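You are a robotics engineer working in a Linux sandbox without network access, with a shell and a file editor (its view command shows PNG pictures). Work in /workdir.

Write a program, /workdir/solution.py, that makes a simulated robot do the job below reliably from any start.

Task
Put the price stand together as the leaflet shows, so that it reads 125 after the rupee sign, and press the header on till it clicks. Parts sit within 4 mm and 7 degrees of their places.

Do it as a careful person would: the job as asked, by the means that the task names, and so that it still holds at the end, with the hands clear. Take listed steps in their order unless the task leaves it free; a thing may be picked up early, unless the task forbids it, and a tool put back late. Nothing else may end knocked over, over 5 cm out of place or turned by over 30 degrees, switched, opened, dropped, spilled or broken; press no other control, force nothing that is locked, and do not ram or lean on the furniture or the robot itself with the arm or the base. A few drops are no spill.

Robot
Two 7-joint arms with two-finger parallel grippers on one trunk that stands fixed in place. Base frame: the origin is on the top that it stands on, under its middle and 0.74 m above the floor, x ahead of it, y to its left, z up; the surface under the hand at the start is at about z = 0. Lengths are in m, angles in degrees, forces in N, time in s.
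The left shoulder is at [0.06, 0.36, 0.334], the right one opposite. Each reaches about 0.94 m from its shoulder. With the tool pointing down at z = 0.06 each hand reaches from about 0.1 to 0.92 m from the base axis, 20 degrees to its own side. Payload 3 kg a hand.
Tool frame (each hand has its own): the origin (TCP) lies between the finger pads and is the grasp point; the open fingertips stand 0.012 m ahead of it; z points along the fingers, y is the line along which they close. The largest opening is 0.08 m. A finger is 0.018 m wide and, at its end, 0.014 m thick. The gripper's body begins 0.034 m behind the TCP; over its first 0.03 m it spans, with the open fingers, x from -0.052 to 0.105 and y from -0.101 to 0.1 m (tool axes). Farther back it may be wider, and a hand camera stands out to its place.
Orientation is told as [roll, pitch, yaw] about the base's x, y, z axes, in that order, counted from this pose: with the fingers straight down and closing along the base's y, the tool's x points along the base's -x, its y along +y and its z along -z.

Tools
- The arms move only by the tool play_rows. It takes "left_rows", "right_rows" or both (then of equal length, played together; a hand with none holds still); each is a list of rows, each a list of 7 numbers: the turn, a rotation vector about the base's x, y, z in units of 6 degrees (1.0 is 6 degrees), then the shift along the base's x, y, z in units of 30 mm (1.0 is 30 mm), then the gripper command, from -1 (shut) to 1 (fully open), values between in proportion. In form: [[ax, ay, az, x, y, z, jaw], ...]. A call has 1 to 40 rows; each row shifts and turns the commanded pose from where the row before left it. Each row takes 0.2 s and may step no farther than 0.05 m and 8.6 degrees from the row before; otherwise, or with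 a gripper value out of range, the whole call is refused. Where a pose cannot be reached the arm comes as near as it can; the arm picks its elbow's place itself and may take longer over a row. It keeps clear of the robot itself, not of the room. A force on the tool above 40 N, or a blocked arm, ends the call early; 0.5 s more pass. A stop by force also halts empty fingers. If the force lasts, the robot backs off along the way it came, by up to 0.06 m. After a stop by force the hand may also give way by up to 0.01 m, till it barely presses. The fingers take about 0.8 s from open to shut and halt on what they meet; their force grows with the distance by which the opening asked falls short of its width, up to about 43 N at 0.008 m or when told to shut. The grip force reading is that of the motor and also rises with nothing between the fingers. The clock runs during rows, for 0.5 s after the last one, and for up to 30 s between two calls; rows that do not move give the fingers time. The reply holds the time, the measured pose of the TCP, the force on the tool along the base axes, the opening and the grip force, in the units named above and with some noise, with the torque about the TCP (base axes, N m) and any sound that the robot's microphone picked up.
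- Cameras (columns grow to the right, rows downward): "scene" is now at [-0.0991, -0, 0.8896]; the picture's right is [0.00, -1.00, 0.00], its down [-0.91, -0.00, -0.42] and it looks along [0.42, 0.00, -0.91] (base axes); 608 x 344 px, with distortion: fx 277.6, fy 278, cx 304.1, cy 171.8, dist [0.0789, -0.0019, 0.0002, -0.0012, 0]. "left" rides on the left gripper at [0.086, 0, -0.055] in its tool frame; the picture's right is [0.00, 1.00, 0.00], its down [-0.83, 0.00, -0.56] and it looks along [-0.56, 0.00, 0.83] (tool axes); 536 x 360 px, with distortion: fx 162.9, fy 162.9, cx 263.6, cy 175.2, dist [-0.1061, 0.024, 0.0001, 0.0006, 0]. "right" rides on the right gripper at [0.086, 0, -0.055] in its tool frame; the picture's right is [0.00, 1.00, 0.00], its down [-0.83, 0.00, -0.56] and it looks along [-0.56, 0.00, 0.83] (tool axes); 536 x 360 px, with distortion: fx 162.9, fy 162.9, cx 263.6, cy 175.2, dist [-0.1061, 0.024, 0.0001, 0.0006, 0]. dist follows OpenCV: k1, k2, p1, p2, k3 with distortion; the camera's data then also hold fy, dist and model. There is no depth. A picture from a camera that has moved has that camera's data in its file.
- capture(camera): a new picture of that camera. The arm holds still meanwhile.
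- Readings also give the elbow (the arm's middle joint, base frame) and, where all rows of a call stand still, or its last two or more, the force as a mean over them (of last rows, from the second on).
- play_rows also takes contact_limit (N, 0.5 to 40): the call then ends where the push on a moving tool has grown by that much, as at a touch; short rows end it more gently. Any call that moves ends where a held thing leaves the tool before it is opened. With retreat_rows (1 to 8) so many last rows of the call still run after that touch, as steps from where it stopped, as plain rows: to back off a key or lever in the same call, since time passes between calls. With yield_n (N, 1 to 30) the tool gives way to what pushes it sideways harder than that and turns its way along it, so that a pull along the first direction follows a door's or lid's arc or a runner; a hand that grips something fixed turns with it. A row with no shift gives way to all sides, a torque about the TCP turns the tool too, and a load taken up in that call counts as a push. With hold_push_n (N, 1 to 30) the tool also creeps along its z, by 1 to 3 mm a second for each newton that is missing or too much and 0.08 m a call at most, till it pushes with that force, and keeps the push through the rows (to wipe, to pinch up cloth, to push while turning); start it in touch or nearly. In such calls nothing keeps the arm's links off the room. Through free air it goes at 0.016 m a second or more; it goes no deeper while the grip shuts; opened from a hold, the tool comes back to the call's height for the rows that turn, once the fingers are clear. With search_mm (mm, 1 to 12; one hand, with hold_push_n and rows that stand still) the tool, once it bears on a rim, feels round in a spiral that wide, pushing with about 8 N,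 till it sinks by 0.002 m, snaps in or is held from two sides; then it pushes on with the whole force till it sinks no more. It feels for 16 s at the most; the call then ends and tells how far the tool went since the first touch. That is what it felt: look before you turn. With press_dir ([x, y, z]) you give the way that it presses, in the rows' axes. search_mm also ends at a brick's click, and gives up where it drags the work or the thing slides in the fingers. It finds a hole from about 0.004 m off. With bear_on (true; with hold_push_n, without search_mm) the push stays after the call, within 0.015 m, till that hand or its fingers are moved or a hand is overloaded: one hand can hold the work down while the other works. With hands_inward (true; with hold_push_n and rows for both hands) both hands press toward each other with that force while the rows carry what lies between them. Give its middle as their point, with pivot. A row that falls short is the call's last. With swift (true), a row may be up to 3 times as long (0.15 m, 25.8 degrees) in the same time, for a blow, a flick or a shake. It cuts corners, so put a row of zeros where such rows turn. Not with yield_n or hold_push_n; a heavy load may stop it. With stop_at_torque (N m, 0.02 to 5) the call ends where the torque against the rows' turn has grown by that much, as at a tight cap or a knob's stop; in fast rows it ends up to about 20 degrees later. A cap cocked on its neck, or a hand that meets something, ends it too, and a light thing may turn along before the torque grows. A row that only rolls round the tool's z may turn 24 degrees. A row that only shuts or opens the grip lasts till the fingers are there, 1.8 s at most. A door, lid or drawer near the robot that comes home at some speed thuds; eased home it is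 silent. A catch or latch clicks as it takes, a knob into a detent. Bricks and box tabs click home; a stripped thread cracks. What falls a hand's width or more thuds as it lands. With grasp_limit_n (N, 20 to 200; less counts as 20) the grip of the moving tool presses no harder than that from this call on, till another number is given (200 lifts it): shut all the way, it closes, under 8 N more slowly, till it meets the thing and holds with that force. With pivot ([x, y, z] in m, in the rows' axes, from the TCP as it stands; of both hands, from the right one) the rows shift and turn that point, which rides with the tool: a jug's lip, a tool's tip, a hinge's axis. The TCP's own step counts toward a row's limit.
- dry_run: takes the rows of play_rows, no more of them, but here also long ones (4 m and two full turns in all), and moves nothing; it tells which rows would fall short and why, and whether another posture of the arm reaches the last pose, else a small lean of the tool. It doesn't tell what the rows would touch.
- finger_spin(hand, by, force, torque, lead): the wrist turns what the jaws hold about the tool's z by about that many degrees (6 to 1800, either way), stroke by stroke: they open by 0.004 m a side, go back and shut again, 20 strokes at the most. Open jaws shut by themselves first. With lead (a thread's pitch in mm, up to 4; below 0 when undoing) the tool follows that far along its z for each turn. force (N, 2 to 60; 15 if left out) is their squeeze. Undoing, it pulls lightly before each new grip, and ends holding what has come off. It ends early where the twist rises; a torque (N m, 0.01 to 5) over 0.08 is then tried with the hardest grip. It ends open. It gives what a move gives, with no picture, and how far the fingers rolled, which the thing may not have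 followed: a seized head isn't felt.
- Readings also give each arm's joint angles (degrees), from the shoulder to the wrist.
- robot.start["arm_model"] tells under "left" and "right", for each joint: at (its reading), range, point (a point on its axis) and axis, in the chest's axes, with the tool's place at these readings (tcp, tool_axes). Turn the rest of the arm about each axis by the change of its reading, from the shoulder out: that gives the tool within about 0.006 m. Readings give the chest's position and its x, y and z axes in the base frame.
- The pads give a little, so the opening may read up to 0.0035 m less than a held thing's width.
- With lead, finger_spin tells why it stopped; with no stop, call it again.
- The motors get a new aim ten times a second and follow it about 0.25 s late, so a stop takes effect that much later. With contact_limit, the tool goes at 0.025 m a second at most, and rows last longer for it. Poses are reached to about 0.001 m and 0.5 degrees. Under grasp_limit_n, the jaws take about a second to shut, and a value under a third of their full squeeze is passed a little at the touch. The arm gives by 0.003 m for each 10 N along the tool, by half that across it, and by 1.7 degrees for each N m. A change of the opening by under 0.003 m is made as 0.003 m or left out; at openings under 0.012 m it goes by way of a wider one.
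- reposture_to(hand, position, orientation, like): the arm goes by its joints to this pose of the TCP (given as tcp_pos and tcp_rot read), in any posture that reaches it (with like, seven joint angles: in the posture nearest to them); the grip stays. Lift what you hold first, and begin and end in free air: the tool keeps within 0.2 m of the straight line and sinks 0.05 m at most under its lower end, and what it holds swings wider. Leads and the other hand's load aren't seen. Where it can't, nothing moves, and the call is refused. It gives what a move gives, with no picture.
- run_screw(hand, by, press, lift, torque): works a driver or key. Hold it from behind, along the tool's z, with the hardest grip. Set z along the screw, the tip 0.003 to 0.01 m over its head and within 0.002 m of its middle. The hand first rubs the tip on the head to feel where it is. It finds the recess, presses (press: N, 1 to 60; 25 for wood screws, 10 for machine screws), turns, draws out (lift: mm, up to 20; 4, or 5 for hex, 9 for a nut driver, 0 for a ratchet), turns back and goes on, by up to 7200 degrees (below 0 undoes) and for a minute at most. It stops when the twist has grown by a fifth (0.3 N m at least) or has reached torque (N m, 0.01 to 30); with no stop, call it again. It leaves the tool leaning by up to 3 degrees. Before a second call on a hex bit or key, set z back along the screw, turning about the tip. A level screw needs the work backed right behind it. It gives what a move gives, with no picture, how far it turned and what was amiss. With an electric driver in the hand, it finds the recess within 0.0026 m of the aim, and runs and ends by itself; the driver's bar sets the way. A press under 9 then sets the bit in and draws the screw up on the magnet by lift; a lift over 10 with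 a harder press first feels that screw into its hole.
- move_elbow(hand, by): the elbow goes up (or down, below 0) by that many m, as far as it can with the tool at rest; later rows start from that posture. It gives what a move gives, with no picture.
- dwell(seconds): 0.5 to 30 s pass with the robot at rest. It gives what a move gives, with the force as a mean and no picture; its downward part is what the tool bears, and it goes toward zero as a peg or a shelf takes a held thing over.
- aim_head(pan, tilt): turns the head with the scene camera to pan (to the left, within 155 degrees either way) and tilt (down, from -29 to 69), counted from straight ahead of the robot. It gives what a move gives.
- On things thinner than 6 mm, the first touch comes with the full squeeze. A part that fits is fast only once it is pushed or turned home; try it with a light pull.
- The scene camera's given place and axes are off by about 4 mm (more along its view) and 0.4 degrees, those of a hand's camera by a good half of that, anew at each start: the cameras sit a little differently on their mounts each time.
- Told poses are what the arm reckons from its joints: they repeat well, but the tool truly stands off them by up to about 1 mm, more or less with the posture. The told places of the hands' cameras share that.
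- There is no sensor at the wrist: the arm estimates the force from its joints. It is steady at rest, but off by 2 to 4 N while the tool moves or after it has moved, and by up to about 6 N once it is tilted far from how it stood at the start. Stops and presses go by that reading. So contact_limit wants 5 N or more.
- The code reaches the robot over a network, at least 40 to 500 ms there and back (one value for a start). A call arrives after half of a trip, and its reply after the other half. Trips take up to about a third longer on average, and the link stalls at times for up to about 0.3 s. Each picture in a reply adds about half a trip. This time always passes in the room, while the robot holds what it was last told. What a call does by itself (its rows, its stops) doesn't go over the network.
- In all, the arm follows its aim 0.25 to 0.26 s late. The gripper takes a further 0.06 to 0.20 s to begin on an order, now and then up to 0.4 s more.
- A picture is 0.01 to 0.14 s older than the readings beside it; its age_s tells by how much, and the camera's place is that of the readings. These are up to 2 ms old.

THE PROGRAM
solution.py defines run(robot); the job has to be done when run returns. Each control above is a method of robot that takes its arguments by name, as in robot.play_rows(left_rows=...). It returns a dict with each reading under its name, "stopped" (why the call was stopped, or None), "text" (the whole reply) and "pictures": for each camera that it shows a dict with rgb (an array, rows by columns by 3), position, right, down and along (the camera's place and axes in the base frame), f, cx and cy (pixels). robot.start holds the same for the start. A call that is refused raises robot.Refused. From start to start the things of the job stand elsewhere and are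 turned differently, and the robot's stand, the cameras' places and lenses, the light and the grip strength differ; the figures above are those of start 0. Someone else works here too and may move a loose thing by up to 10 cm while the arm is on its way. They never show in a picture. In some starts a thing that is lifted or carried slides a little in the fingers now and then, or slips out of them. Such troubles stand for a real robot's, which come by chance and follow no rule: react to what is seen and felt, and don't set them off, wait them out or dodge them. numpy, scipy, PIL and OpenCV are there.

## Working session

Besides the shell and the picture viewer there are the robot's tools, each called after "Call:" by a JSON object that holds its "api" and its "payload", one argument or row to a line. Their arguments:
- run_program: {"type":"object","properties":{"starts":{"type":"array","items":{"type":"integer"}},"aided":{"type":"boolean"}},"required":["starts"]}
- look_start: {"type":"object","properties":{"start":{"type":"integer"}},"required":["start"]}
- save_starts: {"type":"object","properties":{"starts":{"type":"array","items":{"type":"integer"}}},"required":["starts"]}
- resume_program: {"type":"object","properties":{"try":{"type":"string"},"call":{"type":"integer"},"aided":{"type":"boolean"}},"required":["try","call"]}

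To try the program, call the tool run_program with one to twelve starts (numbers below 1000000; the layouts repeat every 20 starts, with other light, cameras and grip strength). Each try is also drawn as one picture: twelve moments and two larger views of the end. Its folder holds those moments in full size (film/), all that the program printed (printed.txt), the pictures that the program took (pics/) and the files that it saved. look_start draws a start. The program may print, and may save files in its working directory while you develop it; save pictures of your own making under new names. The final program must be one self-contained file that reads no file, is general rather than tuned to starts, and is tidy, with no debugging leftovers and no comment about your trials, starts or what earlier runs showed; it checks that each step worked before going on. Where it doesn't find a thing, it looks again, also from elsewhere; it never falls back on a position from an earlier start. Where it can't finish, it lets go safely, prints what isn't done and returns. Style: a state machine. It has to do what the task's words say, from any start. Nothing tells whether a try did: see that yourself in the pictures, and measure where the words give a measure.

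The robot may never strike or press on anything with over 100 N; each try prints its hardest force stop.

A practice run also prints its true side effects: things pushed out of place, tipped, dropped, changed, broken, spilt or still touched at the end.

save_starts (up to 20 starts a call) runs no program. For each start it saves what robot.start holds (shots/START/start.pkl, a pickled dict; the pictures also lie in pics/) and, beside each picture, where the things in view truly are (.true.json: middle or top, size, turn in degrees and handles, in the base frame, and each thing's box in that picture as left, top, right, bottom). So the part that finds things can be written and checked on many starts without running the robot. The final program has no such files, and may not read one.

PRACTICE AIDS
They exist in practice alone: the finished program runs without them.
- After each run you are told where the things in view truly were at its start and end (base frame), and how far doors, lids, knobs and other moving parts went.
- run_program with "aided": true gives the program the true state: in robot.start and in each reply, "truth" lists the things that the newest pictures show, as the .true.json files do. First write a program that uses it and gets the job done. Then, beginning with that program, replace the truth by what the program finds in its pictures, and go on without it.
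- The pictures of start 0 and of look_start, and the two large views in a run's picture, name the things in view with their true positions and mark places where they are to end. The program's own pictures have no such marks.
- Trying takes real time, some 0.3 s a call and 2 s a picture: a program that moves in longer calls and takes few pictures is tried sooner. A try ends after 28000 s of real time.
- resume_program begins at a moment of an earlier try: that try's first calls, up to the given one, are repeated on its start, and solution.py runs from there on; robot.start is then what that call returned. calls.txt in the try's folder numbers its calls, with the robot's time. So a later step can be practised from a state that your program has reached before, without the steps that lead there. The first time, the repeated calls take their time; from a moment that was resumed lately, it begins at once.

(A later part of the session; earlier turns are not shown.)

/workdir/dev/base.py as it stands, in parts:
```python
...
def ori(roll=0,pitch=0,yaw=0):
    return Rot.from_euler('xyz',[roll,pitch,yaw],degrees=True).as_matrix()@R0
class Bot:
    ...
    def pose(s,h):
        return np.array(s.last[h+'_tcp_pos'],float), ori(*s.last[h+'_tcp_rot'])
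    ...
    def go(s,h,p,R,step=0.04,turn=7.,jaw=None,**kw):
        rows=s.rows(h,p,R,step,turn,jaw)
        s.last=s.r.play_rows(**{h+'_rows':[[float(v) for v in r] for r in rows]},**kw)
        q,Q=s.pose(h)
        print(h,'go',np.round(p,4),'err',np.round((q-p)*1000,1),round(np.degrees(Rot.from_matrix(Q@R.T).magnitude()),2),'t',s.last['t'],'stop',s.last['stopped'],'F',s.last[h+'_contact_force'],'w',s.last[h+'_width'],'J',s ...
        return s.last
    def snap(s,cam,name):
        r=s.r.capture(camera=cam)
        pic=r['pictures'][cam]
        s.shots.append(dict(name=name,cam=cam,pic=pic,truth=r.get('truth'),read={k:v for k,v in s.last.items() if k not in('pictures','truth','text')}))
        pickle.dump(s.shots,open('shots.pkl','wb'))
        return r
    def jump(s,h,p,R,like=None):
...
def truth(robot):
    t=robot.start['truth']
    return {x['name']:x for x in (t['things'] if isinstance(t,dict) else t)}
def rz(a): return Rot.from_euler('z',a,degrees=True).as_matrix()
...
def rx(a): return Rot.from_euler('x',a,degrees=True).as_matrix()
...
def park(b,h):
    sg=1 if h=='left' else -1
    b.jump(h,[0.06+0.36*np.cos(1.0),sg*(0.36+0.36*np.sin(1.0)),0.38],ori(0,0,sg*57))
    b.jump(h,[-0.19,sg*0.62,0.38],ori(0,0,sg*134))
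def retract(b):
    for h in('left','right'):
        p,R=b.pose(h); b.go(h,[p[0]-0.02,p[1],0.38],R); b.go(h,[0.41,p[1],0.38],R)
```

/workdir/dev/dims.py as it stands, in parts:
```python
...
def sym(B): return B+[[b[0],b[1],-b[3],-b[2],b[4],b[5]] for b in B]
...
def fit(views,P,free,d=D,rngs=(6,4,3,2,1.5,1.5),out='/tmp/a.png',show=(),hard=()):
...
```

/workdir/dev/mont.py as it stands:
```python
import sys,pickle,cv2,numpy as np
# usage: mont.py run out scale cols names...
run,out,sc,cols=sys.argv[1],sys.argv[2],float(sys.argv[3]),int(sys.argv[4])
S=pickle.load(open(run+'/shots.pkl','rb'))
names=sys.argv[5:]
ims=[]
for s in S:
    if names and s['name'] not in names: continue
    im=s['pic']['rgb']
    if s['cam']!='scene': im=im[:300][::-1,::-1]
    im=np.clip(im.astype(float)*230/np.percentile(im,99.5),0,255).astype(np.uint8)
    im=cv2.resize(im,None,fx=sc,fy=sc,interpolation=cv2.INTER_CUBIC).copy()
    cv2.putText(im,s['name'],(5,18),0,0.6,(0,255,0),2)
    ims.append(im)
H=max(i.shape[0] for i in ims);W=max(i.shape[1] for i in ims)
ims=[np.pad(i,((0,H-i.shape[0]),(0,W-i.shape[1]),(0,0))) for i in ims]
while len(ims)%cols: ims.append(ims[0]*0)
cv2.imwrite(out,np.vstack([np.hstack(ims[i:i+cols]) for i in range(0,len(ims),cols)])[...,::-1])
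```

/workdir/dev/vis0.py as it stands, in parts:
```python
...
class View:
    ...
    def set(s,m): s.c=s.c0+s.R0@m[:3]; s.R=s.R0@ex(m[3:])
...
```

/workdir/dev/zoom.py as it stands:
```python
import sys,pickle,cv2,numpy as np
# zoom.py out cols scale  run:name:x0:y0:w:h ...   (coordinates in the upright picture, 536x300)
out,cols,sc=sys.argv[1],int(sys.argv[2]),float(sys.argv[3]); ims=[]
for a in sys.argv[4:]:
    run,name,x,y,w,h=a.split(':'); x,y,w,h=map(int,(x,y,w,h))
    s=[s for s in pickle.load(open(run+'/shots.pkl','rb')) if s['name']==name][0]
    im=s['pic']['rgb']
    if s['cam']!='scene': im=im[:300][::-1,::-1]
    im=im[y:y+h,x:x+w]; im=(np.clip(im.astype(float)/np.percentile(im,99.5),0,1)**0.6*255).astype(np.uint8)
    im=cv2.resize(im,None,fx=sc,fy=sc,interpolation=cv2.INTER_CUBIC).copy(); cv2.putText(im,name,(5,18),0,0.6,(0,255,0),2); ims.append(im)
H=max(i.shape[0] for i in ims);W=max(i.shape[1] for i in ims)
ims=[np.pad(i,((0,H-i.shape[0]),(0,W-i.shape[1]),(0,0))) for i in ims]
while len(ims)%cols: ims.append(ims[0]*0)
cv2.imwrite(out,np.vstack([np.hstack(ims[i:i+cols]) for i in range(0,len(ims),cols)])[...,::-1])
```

View /tmp/a.png

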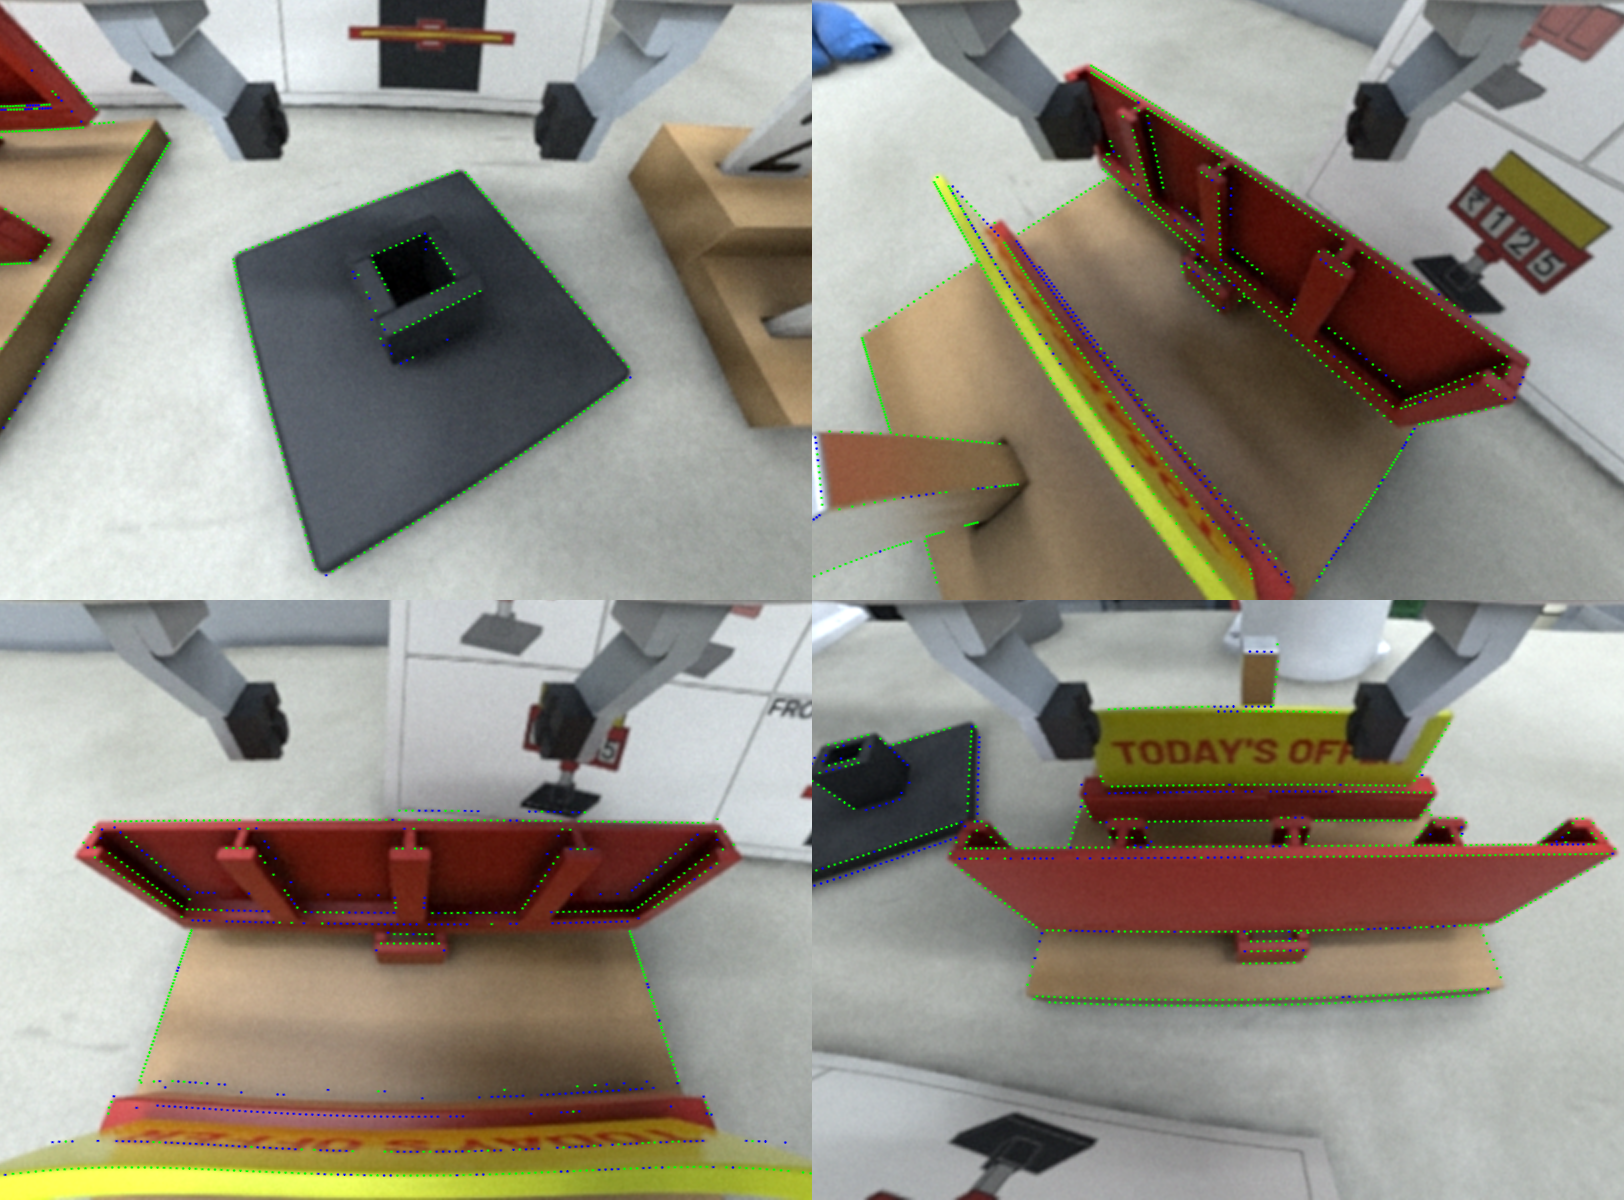

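```bash
cd /workdir; cat >> dev/base.py <<'E'
def grip(b,h,j,n=1,**kw):
    b.jaw[h]=j; b.last=b.r.play_rows(**{h+'_rows':[[0,0,0,0,0,0,j]]*n},**kw)
    print('grip',j,'t',b.last['t'],b.last['stopped'],'w',b.last[h+'_width'],'gf',b.last[h+'_grasp_force'],'F',b.last[h+'_contact_force'],b.last[h+'_tcp_pos'])
E
cat dev/kin.py dev/base.py > solution.py; cat >> solution.py <<'E'
def run(robot):
    b=Bot(robot)
    T=truth(robot)
    retract(b); park(b,'left')
    b.jump('right',[0.33,0.05,0.25],ori(0,0,45))
    Y=rz(2.9); R=Y@ori(0,0,90)
    P=np.array([.3964,.305,0])
    b.go('right',P+[0,0,.14],R,jaw=0); b.go('right',P+[0,0,.086],R); b.snap('right','f_open'); grip(b,'right',-1); b.snap('right','f_shut')
    b.go('right',P+[0.0,-0.02,.086],R,step=0.003,contact_limit=15); b.snap('right','f_drag')
    grip(b,'right',0); P,_=b.pose('right'); b.go('right',P+[0,0,.05],R); b.snap('right','f_after')
    H=[t for t in b.shots[-1]['truth'] if t['name']=='offer header'][0] if isinstance(b.shots[-1]['truth'],list) else [t for t in b.shots[-1]['truth']['things'] if t['name']=='offer header'][0]
    print(H); P=np.array(H['centre']); P[2]=0; R=rz(H['yaw']+90)@ori(0,0,90)
    b.go('right',P+[0,0,.13],R,jaw=-.3); b.go('right',P+[0,0,.070],R); grip(b,'right',-1); b.snap('right','h_shut')
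    b.go('right',P+[0,0,.10],R,step=0.01); b.snap('right','h_lift');b.go('right',P+[0,0,.2],R);b.snap('right','h_lift2')
    b.go('right',[0.33,0.0,0.3],ori(0,0,45)); b.go('right',[0.33,0.0,0.36],ori(60,0,0)); b.go('right',[0.33,0.08,0.36],ori(115,0,0))
    b.jump('left',[0.35,0.45,0.45],ori(0,0,-30)); b.go('left',[0.33,0.2,0.48],rx(-35)@ori(0,0,-90)); b.snap('left','u0')
    b.go('left',[0.33,0.13,0.45],rx(-35)@ori(0,0,-90)); b.snap('left','u1')
    b.go('left',[0.39,0.13,0.45],rx(-35)@ori(0,0,-90)); b.snap('left','u2')
    b.go('left',[0.39,0.11,0.45],rx(-10)@ori(0,0,-90)); b.snap('left','u3')
    b.go('left',[0.39,0.08,0.46],rx(0)@ori(0,0,-90)); b.snap('left','u4')
    b.go('left',[0.39,0.02,0.46],rx(0)@ori(0,0,-90)); b.snap('left','u5')
E
```

```text
(no output)
```

Call:
{"api": "run_program", "payload": {
  "starts": [4],
  "aided": true
}}

```text
start 4: the program ran to its end; ended at 62 s after 41 calls; force stops 0; side effects: none; picture: runs/006_start4/film.png
truly, at the start (base frame, m): price stand foot middle [0.302, 0.027, 0.023], turned -63.0 degrees; square stem middle [0.263, 0.298, 0.049], turned -87.0 degrees; price frame middle [0.396, 0.305, 0.057], turned -87.0 degrees; rupee sign tile middle [0.29, -0.205, 0.043], turned -90.0 degrees; figure one tile middle [0.36, -0.269, 0.065], turned -90.0 degrees; figure two tile middle [0.36, -0.141, 0.065], turned -90.0 degrees; figure five tile middle [0.29, -0.141, 0.043], turned -90.0 degrees; offer header middle [0.321, 0.301, 0.053], turned -87.0 degrees; price stand leaflet middle [0.559, 0.112, 0.133], turned -94.0 degrees; figure three tile middle [0.36, -0.205, 0.065], turned -90.0 degrees; tile holder middle [0.325, -0.205, 0.02], turned -90.0 degrees; figure seven tile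 middle [0.29, -0.269, 0.043], turned -90.0 degrees; parts holder middle [0.331, 0.301, 0.017], turned -87.0 degrees
truly, at the end (base frame, m): price stand foot middle [0.302, 0.027, 0.023], turned -63.0 degrees; square stem middle [0.264, 0.284, 0.049], turned -89.0 degrees; price frame middle [0.397, 0.285, 0.057], turned -87.0 degrees; rupee sign tile middle [0.29, -0.205, 0.043], turned -90.0 degrees; figure one tile middle [0.36, -0.269, 0.065], turned -90.0 degrees; figure two tile middle [0.36, -0.141, 0.065], turned -90.0 degrees; figure five tile middle [0.29, -0.141, 0.043], turned -90.0 degrees; offer header middle [0.322, 0.284, 0.053], turned -89.0 degrees; price stand leaflet middle [0.559, 0.112, 0.133], turned -94.0 degrees; parts holder middle [0.332, 0.284, 0.017], turned -89.0 degrees; figure three tile middle [0.36, -0.205, 0.065], turned -90.0 degrees; tile holder middle [0.325, -0.205, 0.02], turned -90.0 degrees
.1 t 26.7 stop None F [-0.6, -0.9, -0.1] w 0.0399 J [56.1, 44.8, 8.3, 81.5, -7.1, 54.3, -26.8] []
{'name': 'offer header', 'centre': [0.322, 0.284, 0.053], 'size': [0.198, 0.014, 0.07], 'yaw': -89.0, 'tilt': 0, 'foot_top_z': [0.018, 0.088]}
right go [0.322 0.284 0.13 ] err [ 0.6 -0.7 -0.2] 0.25 t 28.5 stop None F [-0.3, -1.5, 0.9] w 0.0281 J [61.8, 39.3, 7.1, 92.1, -6.0, 48.8, -19.7] []
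right go [0.322 0.284 0.07 ] err [ 0.6  1.  -0.1] 0.45 t 29.8 stop None F [-0.5, -2.1, -0.9] w 0.0281 J [62.0, 45.9, 6.9, 90.2, -7.0, 44.8, -19.2] []
grip -1 t 31.1 None w 0.0042 gf 29.0 F [-0.9, -1.6, -0.5] [0.3219, 0.2845, 0.07]
right go [0.322 0.284 0.1  ] err [-0.5  0.   0.7] 0.33 t 33.4 stop None F [0.0, 0.1, -0.7] w 0.0042 J [61.9, 42.3, 7.2, 91.7, -7.0, 46.5, -19.0] []
right go [0.322 0.284 0.2  ] err [  0.5  -0.3 -91.5] 0.2 t 34.9 stop stopped in row 1 (right hand): the held thing left the tool; the commanded pose is now the measured one F [0.0, -0.5, -0.9] w 0.0 J [61.5, 41.4, 7.5, 91.9, -6.6, 46.9, -19.4] []
right go [0.33 0.   0.3 ] err [-0.7 -0.5 -0.3] 0.37 t 38.2 stop None F [-1.3, -0.6, -0.4] w 0.0 J [51.4, -14.8, 1.6, 140.0, 0.9, 54.5, 7.4] []
right go [0.33 0.   0.36] err [1.3 0.3 0.6] 0.3 t 41.3 stop None F [-1.5, 0.9, -0.8] w 0.0 J [71.7, -32.9, -22.2, 156.4, 78.2, 24.9, -18.1] []
right go [0.33 0.08 0.36] err [-0.3  0.5  0. ] 0.54 t 43.9 stop None F [-2.0, -0.2, -1.8] w 0.0 J [86.0, -2.0, -43.8, 154.0, 136.8, 94.2, -71.2] []
  ik True [-17. -47.  -0. 142.  -0.  85. -47.]
left jump [0.35 0.45 0.45] err [ 0.3 -0.6  0.4] 0.14 t 48.2 stop None J [-17.1, -46.8, -0.1, 142.1, 0.0, 84.8, -47.3]
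left go [0.33 0.2  0.48] err [-0.2  0.4  0. ] 0.16 t 51.1 stop None F [-1.2, -0.5, -1.2] w 0.0802 J [16.1, -53.5, -3.6, 147.8, 31.7, 78.3, -80.9] []
left go [0.33 0.13 0.45] err [-0.2  0.8 -0.1] 0.33 t 53.0 stop None F [-0.9, 0.3, 1.1] w 0.0802 J [20.1, -49.5, 4.5, 150.4, 38.1, 68.2, -77.4] []
left go [0.39 0.13 0.45] err [ 0.7 -0.8 -0.2] 0.28 t 54.9 stop None F [-0.6, -0.9, -0.8] w 0.0802 J [19.9, -37.7, 1.8, 143.1, 37.5, 65.5, -81.9] []
left go [0.39 0.11 0.45] err [-0.4  1.2  0.4] 0.39 t 57.2 stop None F [-0.3, 0.8, -1.0] w 0.0802 J [14.0, -31.7, 15.6, 132.5, 17.6, 74.0, -66.3] []
left go [0.39 0.08 0.46] err [ 0.  -0.5  0.3] 0.36 t 59.1 stop None F [-1.2, -1.0, 0.3] w 0.0802 J [13.1, -25.0, 22.3, 123.3, 9.4, 80.4, -58.5] []
left go [0.39 0.02 0.46] err [ 0.4 -0.5 -0.5] 0.37 t 61.0 stop None F [-0.9, 0.7, -0.8] w 0.0802 J [14.1, -17.8, 27.4, 116.6, 8.4, 79.7, -50.9] []
```

```bash
cd /workdir; grep -n -A9 "jump \[0.33 0.05" runs/006_start4/printed.txt | cut -c1-200; python3 dev/mont.py runs/006_start4 /tmp/a.png 1.1 3 f_open f_shut f_drag h_shut h_lift h_lift2
```

```text
10:right jump [0.33 0.05 0.25] err [-0.7  0.  -0.6] 0.22 t 14.6 stop None J [54.9, -3.4, 1.9, 135.8, -0.1, 47.7, 11.8]
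11-right go [0.3964 0.305  0.14  ] err [0.6 0.5 0.9] 0.37 t 17.1 stop None F [-0.4, -0.1, 0.1] w 0.0399 J [57.8, 48.5, 7.6, 73.9, -6.7, 58.4, -26.4] []
12-right go [0.3964 0.305  0.086 ] err [ 0.7 -0.1  0.3] 0.46 t 18.4 stop None F [-0.4, -0.9, -0.2] w 0.0399 J [57.7, 52.8, 7.4, 74.8, -7.3, 52.3, -26.0] []
13-grip -1 t 20.4 None w 0.0141 gf 29.3 F [-1.7, -1.5, -0.4] [0.3965, 0.3047, 0.0854]
14-right go [0.3964 0.285  0.086 ] err [ 0.3  0.3 -0.3] 0.1 t 23.3 stop None F [-1.3, -0.1, 0.7] w 0.0141 J [56.6, 49.6, 7.5, 80.9, -7.5, 50.0, -26.6] []
15-grip 0 t 25.4 None w 0.0399 gf 0.0 F [-1.0, -0.8, 0.8] [0.3967, 0.2854, 0.0857]
16-right go [0.3967 0.2854 0.1357] err [-0.6 -0.5  0.5] 0.1 t 26.7 stop None F [-0.6, -0.9, -0.1] w 0.0399 J [56.1, 44.8, 8.3, 81.5, -7.1, 54.3, -26.8] []
17-{'name': 'offer header', 'centre': [0.322, 0.284, 0.053], 'size': [0.198, 0.014, 0.07], 'yaw': -89.0, 'tilt': 0, 'foot_top_z': [0.018, 0.088]}
18-right go [0.322 0.284 0.13 ] err [ 0.6 -0.7 -0.2] 0.25 t 28.5 stop None F [-0.3, -1.5, 0.9] w 0.0281 J [61.8, 39.3, 7.1, 92.1, -6.0, 48.8, -19.7] []
19-right go [0.322 0.284 0.07 ] err [ 0.6  1.  -0.1] 0.45 t 29.8 stop None F [-0.5, -2.1, -0.9] w 0.0281 J [62.0, 45.9, 6.9, 90.2, -7.0, 44.8, -19.2] []
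```

View /tmp/a.png

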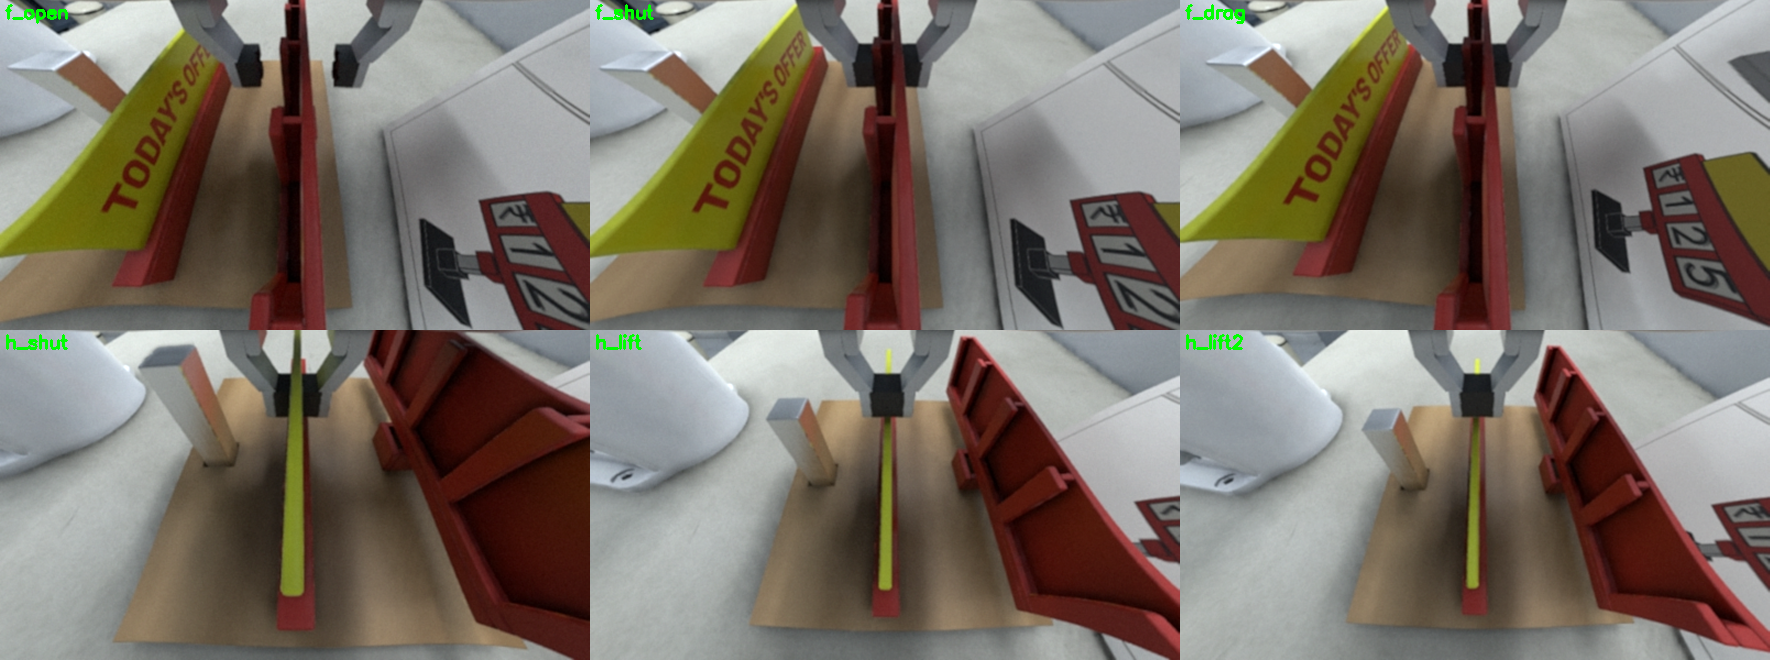

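```bash
cd /workdir; cat >> dev/base.py <<'E'
def tr(b,name):
    t=b.shots[-1]['truth']; t=t['things'] if isinstance(t,dict) else t
    return [(x['centre'],x['yaw'],x['tilt']) for x in t if x['name']==name]
E
cat dev/kin.py dev/base.py > solution.py; cat >> solution.py <<'E'
def run(robot):
    b=Bot(robot)
    T=truth(robot)
    retract(b); park(b,'left')
    b.jump('right',[0.33,0.05,0.25],ori(0,0,45))
    P=np.array([.3215,.3009,0]); R=rz(2.9)@ori(0,0,90)
    for k in range(3):
        b.go('right',P+[0,0,.13],R,jaw=-.3); b.go('right',P+[0,0,.070],R); grip(b,'right',-1)
        for z in (.08,.09,.10,.12):
            b.go('right',P+[0,0,z],R,step=0.01); b.snap('right','h%d_%d'%(k,z*1000)); print(tr(b,'offer header'))
        if b.last['right_width']>0.002: break
    b.go('right',P+[0,0,.2],R);b.snap('right','h_lift2')
    b.go('right',[0.33,0.0,0.3],ori(0,0,45)); b.go('right',[0.33,0.0,0.36],ori(60,0,0)); b.go('right',[0.33,0.08,0.36],ori(115,0,0))
    b.jump('left',[0.35,0.45,0.45],ori(0,0,-30)); b.go('left',[0.33,0.2,0.48],rx(-35)@ori(0,0,-90)); b.snap('left','u0')
    b.go('left',[0.33,0.13,0.45],rx(-35)@ori(0,0,-90)); b.snap('left','u1')
    b.go('left',[0.39,0.13,0.45],rx(-35)@ori(0,0,-90)); b.snap('left','u2')
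    b.go('left',[0.39,0.11,0.45],rx(-10)@ori(0,0,-90)); b.snap('left','u3')
    b.go('left',[0.39,0.08,0.46],rx(0)@ori(0,0,-90)); b.snap('left','u4')
    b.go('left',[0.39,0.02,0.46],rx(0)@ori(0,0,-90)); b.snap('left','u5'); print(tr(b,'offer header'),b.last['right_tcp_pos'])
E
```

```text
(no output)
```

Call:
{"api": "run_program", "payload": {
  "starts": [4],
  "aided": true
}}

```text
start 4: the program ran to its end; ended at 57 s after 36 calls; force stops 0; side effects: stand header is still touched; picture: runs/007_start4/film.png
truly, at the start (base frame, m): price stand foot middle [0.302, 0.027, 0.023], turned -63.0 degrees; square stem middle [0.263, 0.298, 0.049], turned -87.0 degrees; price frame middle [0.396, 0.305, 0.057], turned -87.0 degrees; rupee sign tile middle [0.29, -0.205, 0.043], turned -90.0 degrees; figure one tile middle [0.36, -0.269, 0.065], turned -90.0 degrees; figure two tile middle [0.36, -0.141, 0.065], turned -90.0 degrees; figure five tile middle [0.29, -0.141, 0.043], turned -90.0 degrees; offer header middle [0.321, 0.301, 0.053], turned -87.0 degrees; price stand leaflet middle [0.559, 0.112, 0.133], turned -94.0 degrees; figure three tile middle [0.36, -0.205, 0.065], turned -90.0 degrees; tile holder middle [0.325, -0.205, 0.02], turned -90.0 degrees; figure seven tile middle [0.29, -0.269, 0.043], turned -90.0 degrees; parts holder middle [0.331, 0.301, 0.017], turned -87.0 degrees
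truly, at the end (base frame, m): price stand foot middle [0.302, 0.027, 0.023], turned -63.0 degrees; square stem middle [0.264, 0.298, 0.049], turned -87.0 degrees; price frame middle [0.396, 0.305, 0.057], turned -87.0 degrees; rupee sign tile middle [0.29, -0.205, 0.043], turned -90.0 degrees; figure one tile middle [0.36, -0.269, 0.065], turned -90.0 degrees; figure two tile middle [0.36, -0.141, 0.065], turned -90.0 degrees; figure five tile middle [0.29, -0.141, 0.043], turned -90.0 degrees; offer header middle [0.33, 0.095, 0.368], turned -180.0 degrees; price stand leaflet middle [0.559, 0.112, 0.133], turned -94.0 degrees; figure three tile middle [0.36, -0.205, 0.065], turned -90.0 degrees; parts holder middle [0.332, 0.301, 0.017], turned -87.0 degrees; tile holder middle [0.325, -0.205, 0.02], turned -90.0 degrees
 [-0.8, -1.2, 0.4] [0.3218, 0.3008, 0.0702]
right go [0.3215 0.3009 0.08  ] err [ 0.4 -0.4 -0.5] 0.33 t 22.2 stop None F [-0.4, -1.0, -1.1] w 0.0042 J [61.1, 47.0, 8.8, 86.9, -8.9, 46.4, -19.5] []
[([0.322, 0.301, 0.062], -87.0, 0)]
right go [0.3215 0.3009 0.09  ] err [-0.3  0.6 -0.2] 0.4 t 24.1 stop None F [-0.8, 0.0, -1.4] w 0.0042 J [61.2, 46.4, 9.0, 86.1, -8.8, 48.5, -19.5] []
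[([0.322, 0.301, 0.072], -87.0, 1)]
right go [0.3215 0.3009 0.1   ] err [ 0.7 -0.5  0.6] 0.37 t 26.0 stop None F [-1.2, -0.3, -1.9] w 0.0042 J [60.7, 45.1, 9.4, 86.9, -8.4, 48.6, -19.9] []
[([0.322, 0.301, 0.083], -87.0, 0)]
right go [0.3215 0.3009 0.12  ] err [-1.   0.2  0.1] 0.52 t 27.8 stop None F [-0.2, -0.9, -1.7] w 0.0042 J [61.0, 43.2, 9.3, 87.1, -8.8, 50.3, -19.3] []
[([0.321, 0.301, 0.103], -87.0, 1)]
right go [0.3215 0.3009 0.2   ] err [ 1.1 -0.6 -0.4] 0.32 t 29.7 stop None F [-0.7, -1.4, -2.4] w 0.0042 J [59.6, 36.7, 10.9, 85.7, -7.3, 58.3, -20.6] []
right go [0.33 0.   0.3 ] err [-1.3  0.3 -0.5] 0.17 t 32.8 stop None F [0.3, -0.3, -0.9] w 0.0042 J [50.3, -14.6, 2.9, 139.9, 0.7, 54.7, 7.6] []
right go [0.33 0.   0.36] err [ 0.7  0.6 -0.3] 0.3 t 36.0 stop None F [-2.5, 1.6, -1.4] w 0.0042 J [70.2, -32.5, -20.6, 156.4, 78.8, 25.4, -18.6] []
right go [0.33 0.08 0.36] err [-0.1 -0.1  0.6] 0.14 t 38.5 stop None F [-0.5, -0.2, -3.0] w 0.0042 J [83.6, -1.7, -41.6, 154.0, 136.7, 94.9, -70.8] []
  ik True [-17. -47.  -0. 142.  -0.  85. -47.]
left jump [0.35 0.45 0.45] err [ 0.3 -0.3  0. ] 0.2 t 42.7 stop None J [-17.0, -46.9, -0.1, 142.2, -0.1, 84.7, -47.2]
left go [0.33 0.2  0.48] err [-0.4 -0.7  0.2] 0.1 t 45.6 stop None F [0.2, 0.4, 0.0] w 0.0802 J [16.7, -53.5, -3.8, 147.8, 31.4, 78.1, -80.4] []
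left go [0.33 0.13 0.45] err [ 1.   1.5 -0.3] 0.19 t 47.5 stop None F [0.1, 0.4, 0.2] w 0.0802 J [19.6, -49.4, 4.7, 150.4, 38.4, 68.4, -78.0] []
left go [0.39 0.13 0.45] err [-0.2 -0.9  0.3] 0.2 t 50.1 stop None F [-0.4, 0.5, -0.8] w 0.0802 J [19.2, -38.0, 2.5, 143.2, 37.6, 65.6, -81.6] []
left go [0.39 0.11 0.45] err [-0.6  0.4  0.4] 0.13 t 52.4 stop None F [-0.1, 0.2, -0.9] w 0.0802 J [14.9, -31.3, 14.8, 132.2, 17.2, 74.2, -66.0] []
left go [0.39 0.08 0.46] err [-0.1 -0.4  0. ] 0.42 t 54.2 stop None F [0.6, 0.8, -0.1] w 0.0802 J [14.0, -25.0, 21.6, 123.4, 9.0, 80.3, -58.2] []
left go [0.39 0.02 0.46] err [ 0.  -0.5  0. ] 0.17 t 56.3 stop None F [0.1, 1.2, 0.9] w 0.0802 J [15.1, -18.0, 26.6, 116.9, 8.2, 79.4, -50.9] []
[([0.33, 0.095, 0.368], -180.0, 115)] [0.3295, 0.0798, 0.3603]
```

```bash
cd /workdir; sed -n '11,40p' runs/007_start4/printed.txt | sed 's/ J \[.*//' | cut -c1-200
```

```text
right go [0.3215 0.3009 0.13  ] err [-0.4  0.8 -0.4] 0.42 t 18.4 stop None F [-0.6, -1.2, -0.9] w 0.0285
right go [0.3215 0.3009 0.07  ] err [0.5 0.1 0.3] 0.36 t 19.6 stop None F [-0.9, -1.5, 1.4] w 0.0285
grip -1 t 21.1 None w 0.0042 gf 29.4 F [-0.8, -1.2, 0.4] [0.3218, 0.3008, 0.0702]
right go [0.3215 0.3009 0.08  ] err [ 0.4 -0.4 -0.5] 0.33 t 22.2 stop None F [-0.4, -1.0, -1.1] w 0.0042
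[([0.322, 0.301, 0.062], -87.0, 0)]
right go [0.3215 0.3009 0.09  ] err [-0.3  0.6 -0.2] 0.4 t 24.1 stop None F [-0.8, 0.0, -1.4] w 0.0042
[([0.322, 0.301, 0.072], -87.0, 1)]
right go [0.3215 0.3009 0.1   ] err [ 0.7 -0.5  0.6] 0.37 t 26.0 stop None F [-1.2, -0.3, -1.9] w 0.0042
[([0.322, 0.301, 0.083], -87.0, 0)]
right go [0.3215 0.3009 0.12  ] err [-1.   0.2  0.1] 0.52 t 27.8 stop None F [-0.2, -0.9, -1.7] w 0.0042
[([0.321, 0.301, 0.103], -87.0, 1)]
right go [0.3215 0.3009 0.2   ] err [ 1.1 -0.6 -0.4] 0.32 t 29.7 stop None F [-0.7, -1.4, -2.4] w 0.0042
right go [0.33 0.   0.3 ] err [-1.3  0.3 -0.5] 0.17 t 32.8 stop None F [0.3, -0.3, -0.9] w 0.0042
right go [0.33 0.   0.36] err [ 0.7  0.6 -0.3] 0.3 t 36.0 stop None F [-2.5, 1.6, -1.4] w 0.0042
right go [0.33 0.08 0.36] err [-0.1 -0.1  0.6] 0.14 t 38.5 stop None F [-0.5, -0.2, -3.0] w 0.0042
  ik True [-17. -47.  -0. 142.  -0.  85. -47.]
left jump [0.35 0.45 0.45] err [ 0.3 -0.3  0. ] 0.2 t 42.7 stop None
left go [0.33 0.2  0.48] err [-0.4 -0.7  0.2] 0.1 t 45.6 stop None F [0.2, 0.4, 0.0] w 0.0802
left go [0.33 0.13 0.45] err [ 1.   1.5 -0.3] 0.19 t 47.5 stop None F [0.1, 0.4, 0.2] w 0.0802
left go [0.39 0.13 0.45] err [-0.2 -0.9  0.3] 0.2 t 50.1 stop None F [-0.4, 0.5, -0.8] w 0.0802
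left go [0.39 0.11 0.45] err [-0.6  0.4  0.4] 0.13 t 52.4 stop None F [-0.1, 0.2, -0.9] w 0.0802
left go [0.39 0.08 0.46] err [-0.1 -0.4  0. ] 0.42 t 54.2 stop None F [0.6, 0.8, -0.1] w 0.0802
left go [0.39 0.02 0.46] err [ 0.  -0.5  0. ] 0.17 t 56.3 stop None F [0.1, 1.2, 0.9] w 0.0802
[([0.33, 0.095, 0.368], -180.0, 115)] [0.3295, 0.0798, 0.3603]
```

```bash
cd /workdir; python3 dev/mont.py runs/007_start4 /tmp/a.png 1.1 3 u0 u1 u2 u3 u4 u5
```

```text
(no output)
```

View /tmp/a.png

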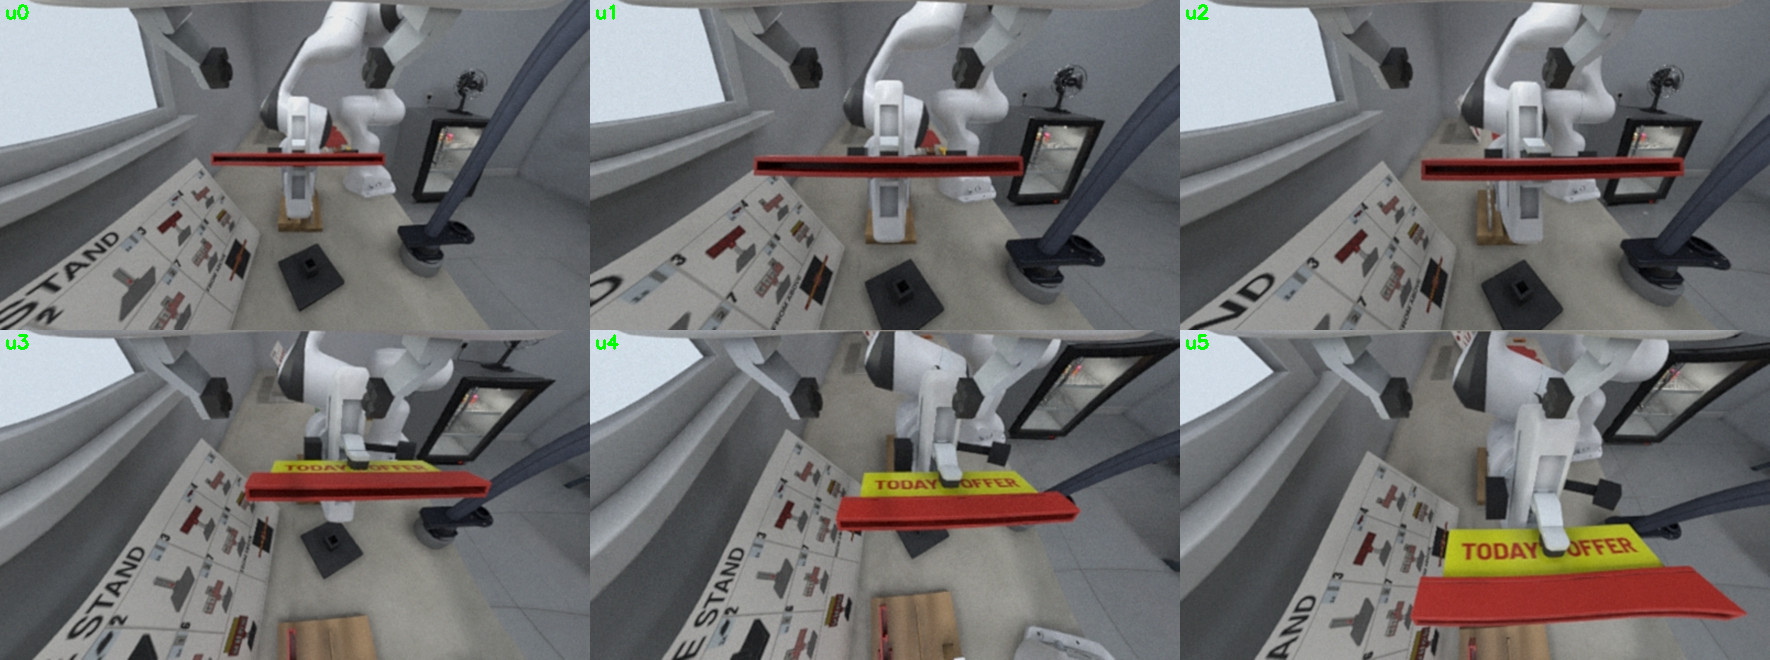

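```bash
cd /workdir; cat > /tmp/a.py <<'E'
import sys; sys.path.insert(0,'dev')
import dims; from dims import *
S=pickle.load(open('runs/007_start4/shots.pkl','rb'))
V=[View(s) for s in S if s['name'] in('u1','u2','u3','u4','u5')]
rd=[s for s in S if s['name']=='u1'][0]['read']; tp=np.array(rd['right_tcp_pos']); T=ori(*rd['right_tcp_rot'])
G=ori(0,0,90); Q=G@T.T
for v in V:
    v.c0=Q@(v.c0-tp)+[0,0,.052]; v.R0=Q@v.R0; v.tcp=Q@(v.tcp-tp)+[0,0,.052]; v.T=Q@v.T; v.set(np.zeros(6))
old=dims.models
def models(d):
    g=type('g',(),d)
    B=[[-g.hT,g.hT,-g.hL,g.hL,21,g.hh],[-g.hT,-g.gi,-g.hL,g.hL,g.h0,21],[g.gi,g.hT,-g.hL,g.hL,g.h0,21]]+sym([[-g.gi,g.gi,g.gl,g.hL,g.h0,21]])+[[-g.yT,g.yT,-g.yL,g.yL,g.hh,g.yH]]
    return dict(header=(np.array(B)/1000,'rrrrry'))
dims.models=models
d=dict(D,gi=3.5,gl=95,h0=0,hh=25,yL=85)
fit(V,dict(header=([0,0,0],0)),'hT hL gi gl hh h0 yL bias'.split(),d=d,hard=('hL',),rngs=(8,6,4,3,2,1.5,1.5,1.5))
E
python3 /tmp/a.py | tail -4
```

```text
mount [-0.042  1.21  -2.639] [ 0.046 -0.233  0.198] sd [2.574 0.949 0.438]
view rms [0.152 0.207 0.087] [0.011 0.009 0.025]
header [-0.053  0.284  0.   ] 0.14
{'hT': '7.14(0.22)', 'hL': '98.99(0.05)', 'gi': '6.24(0.20)', 'gl': '96.27(0.23)', 'hh': '25.63(0.21)', 'h0': '1.03(0.24)', 'yL': '84.77(0.17)', 'bias': '-0.31(0.05)'}
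```

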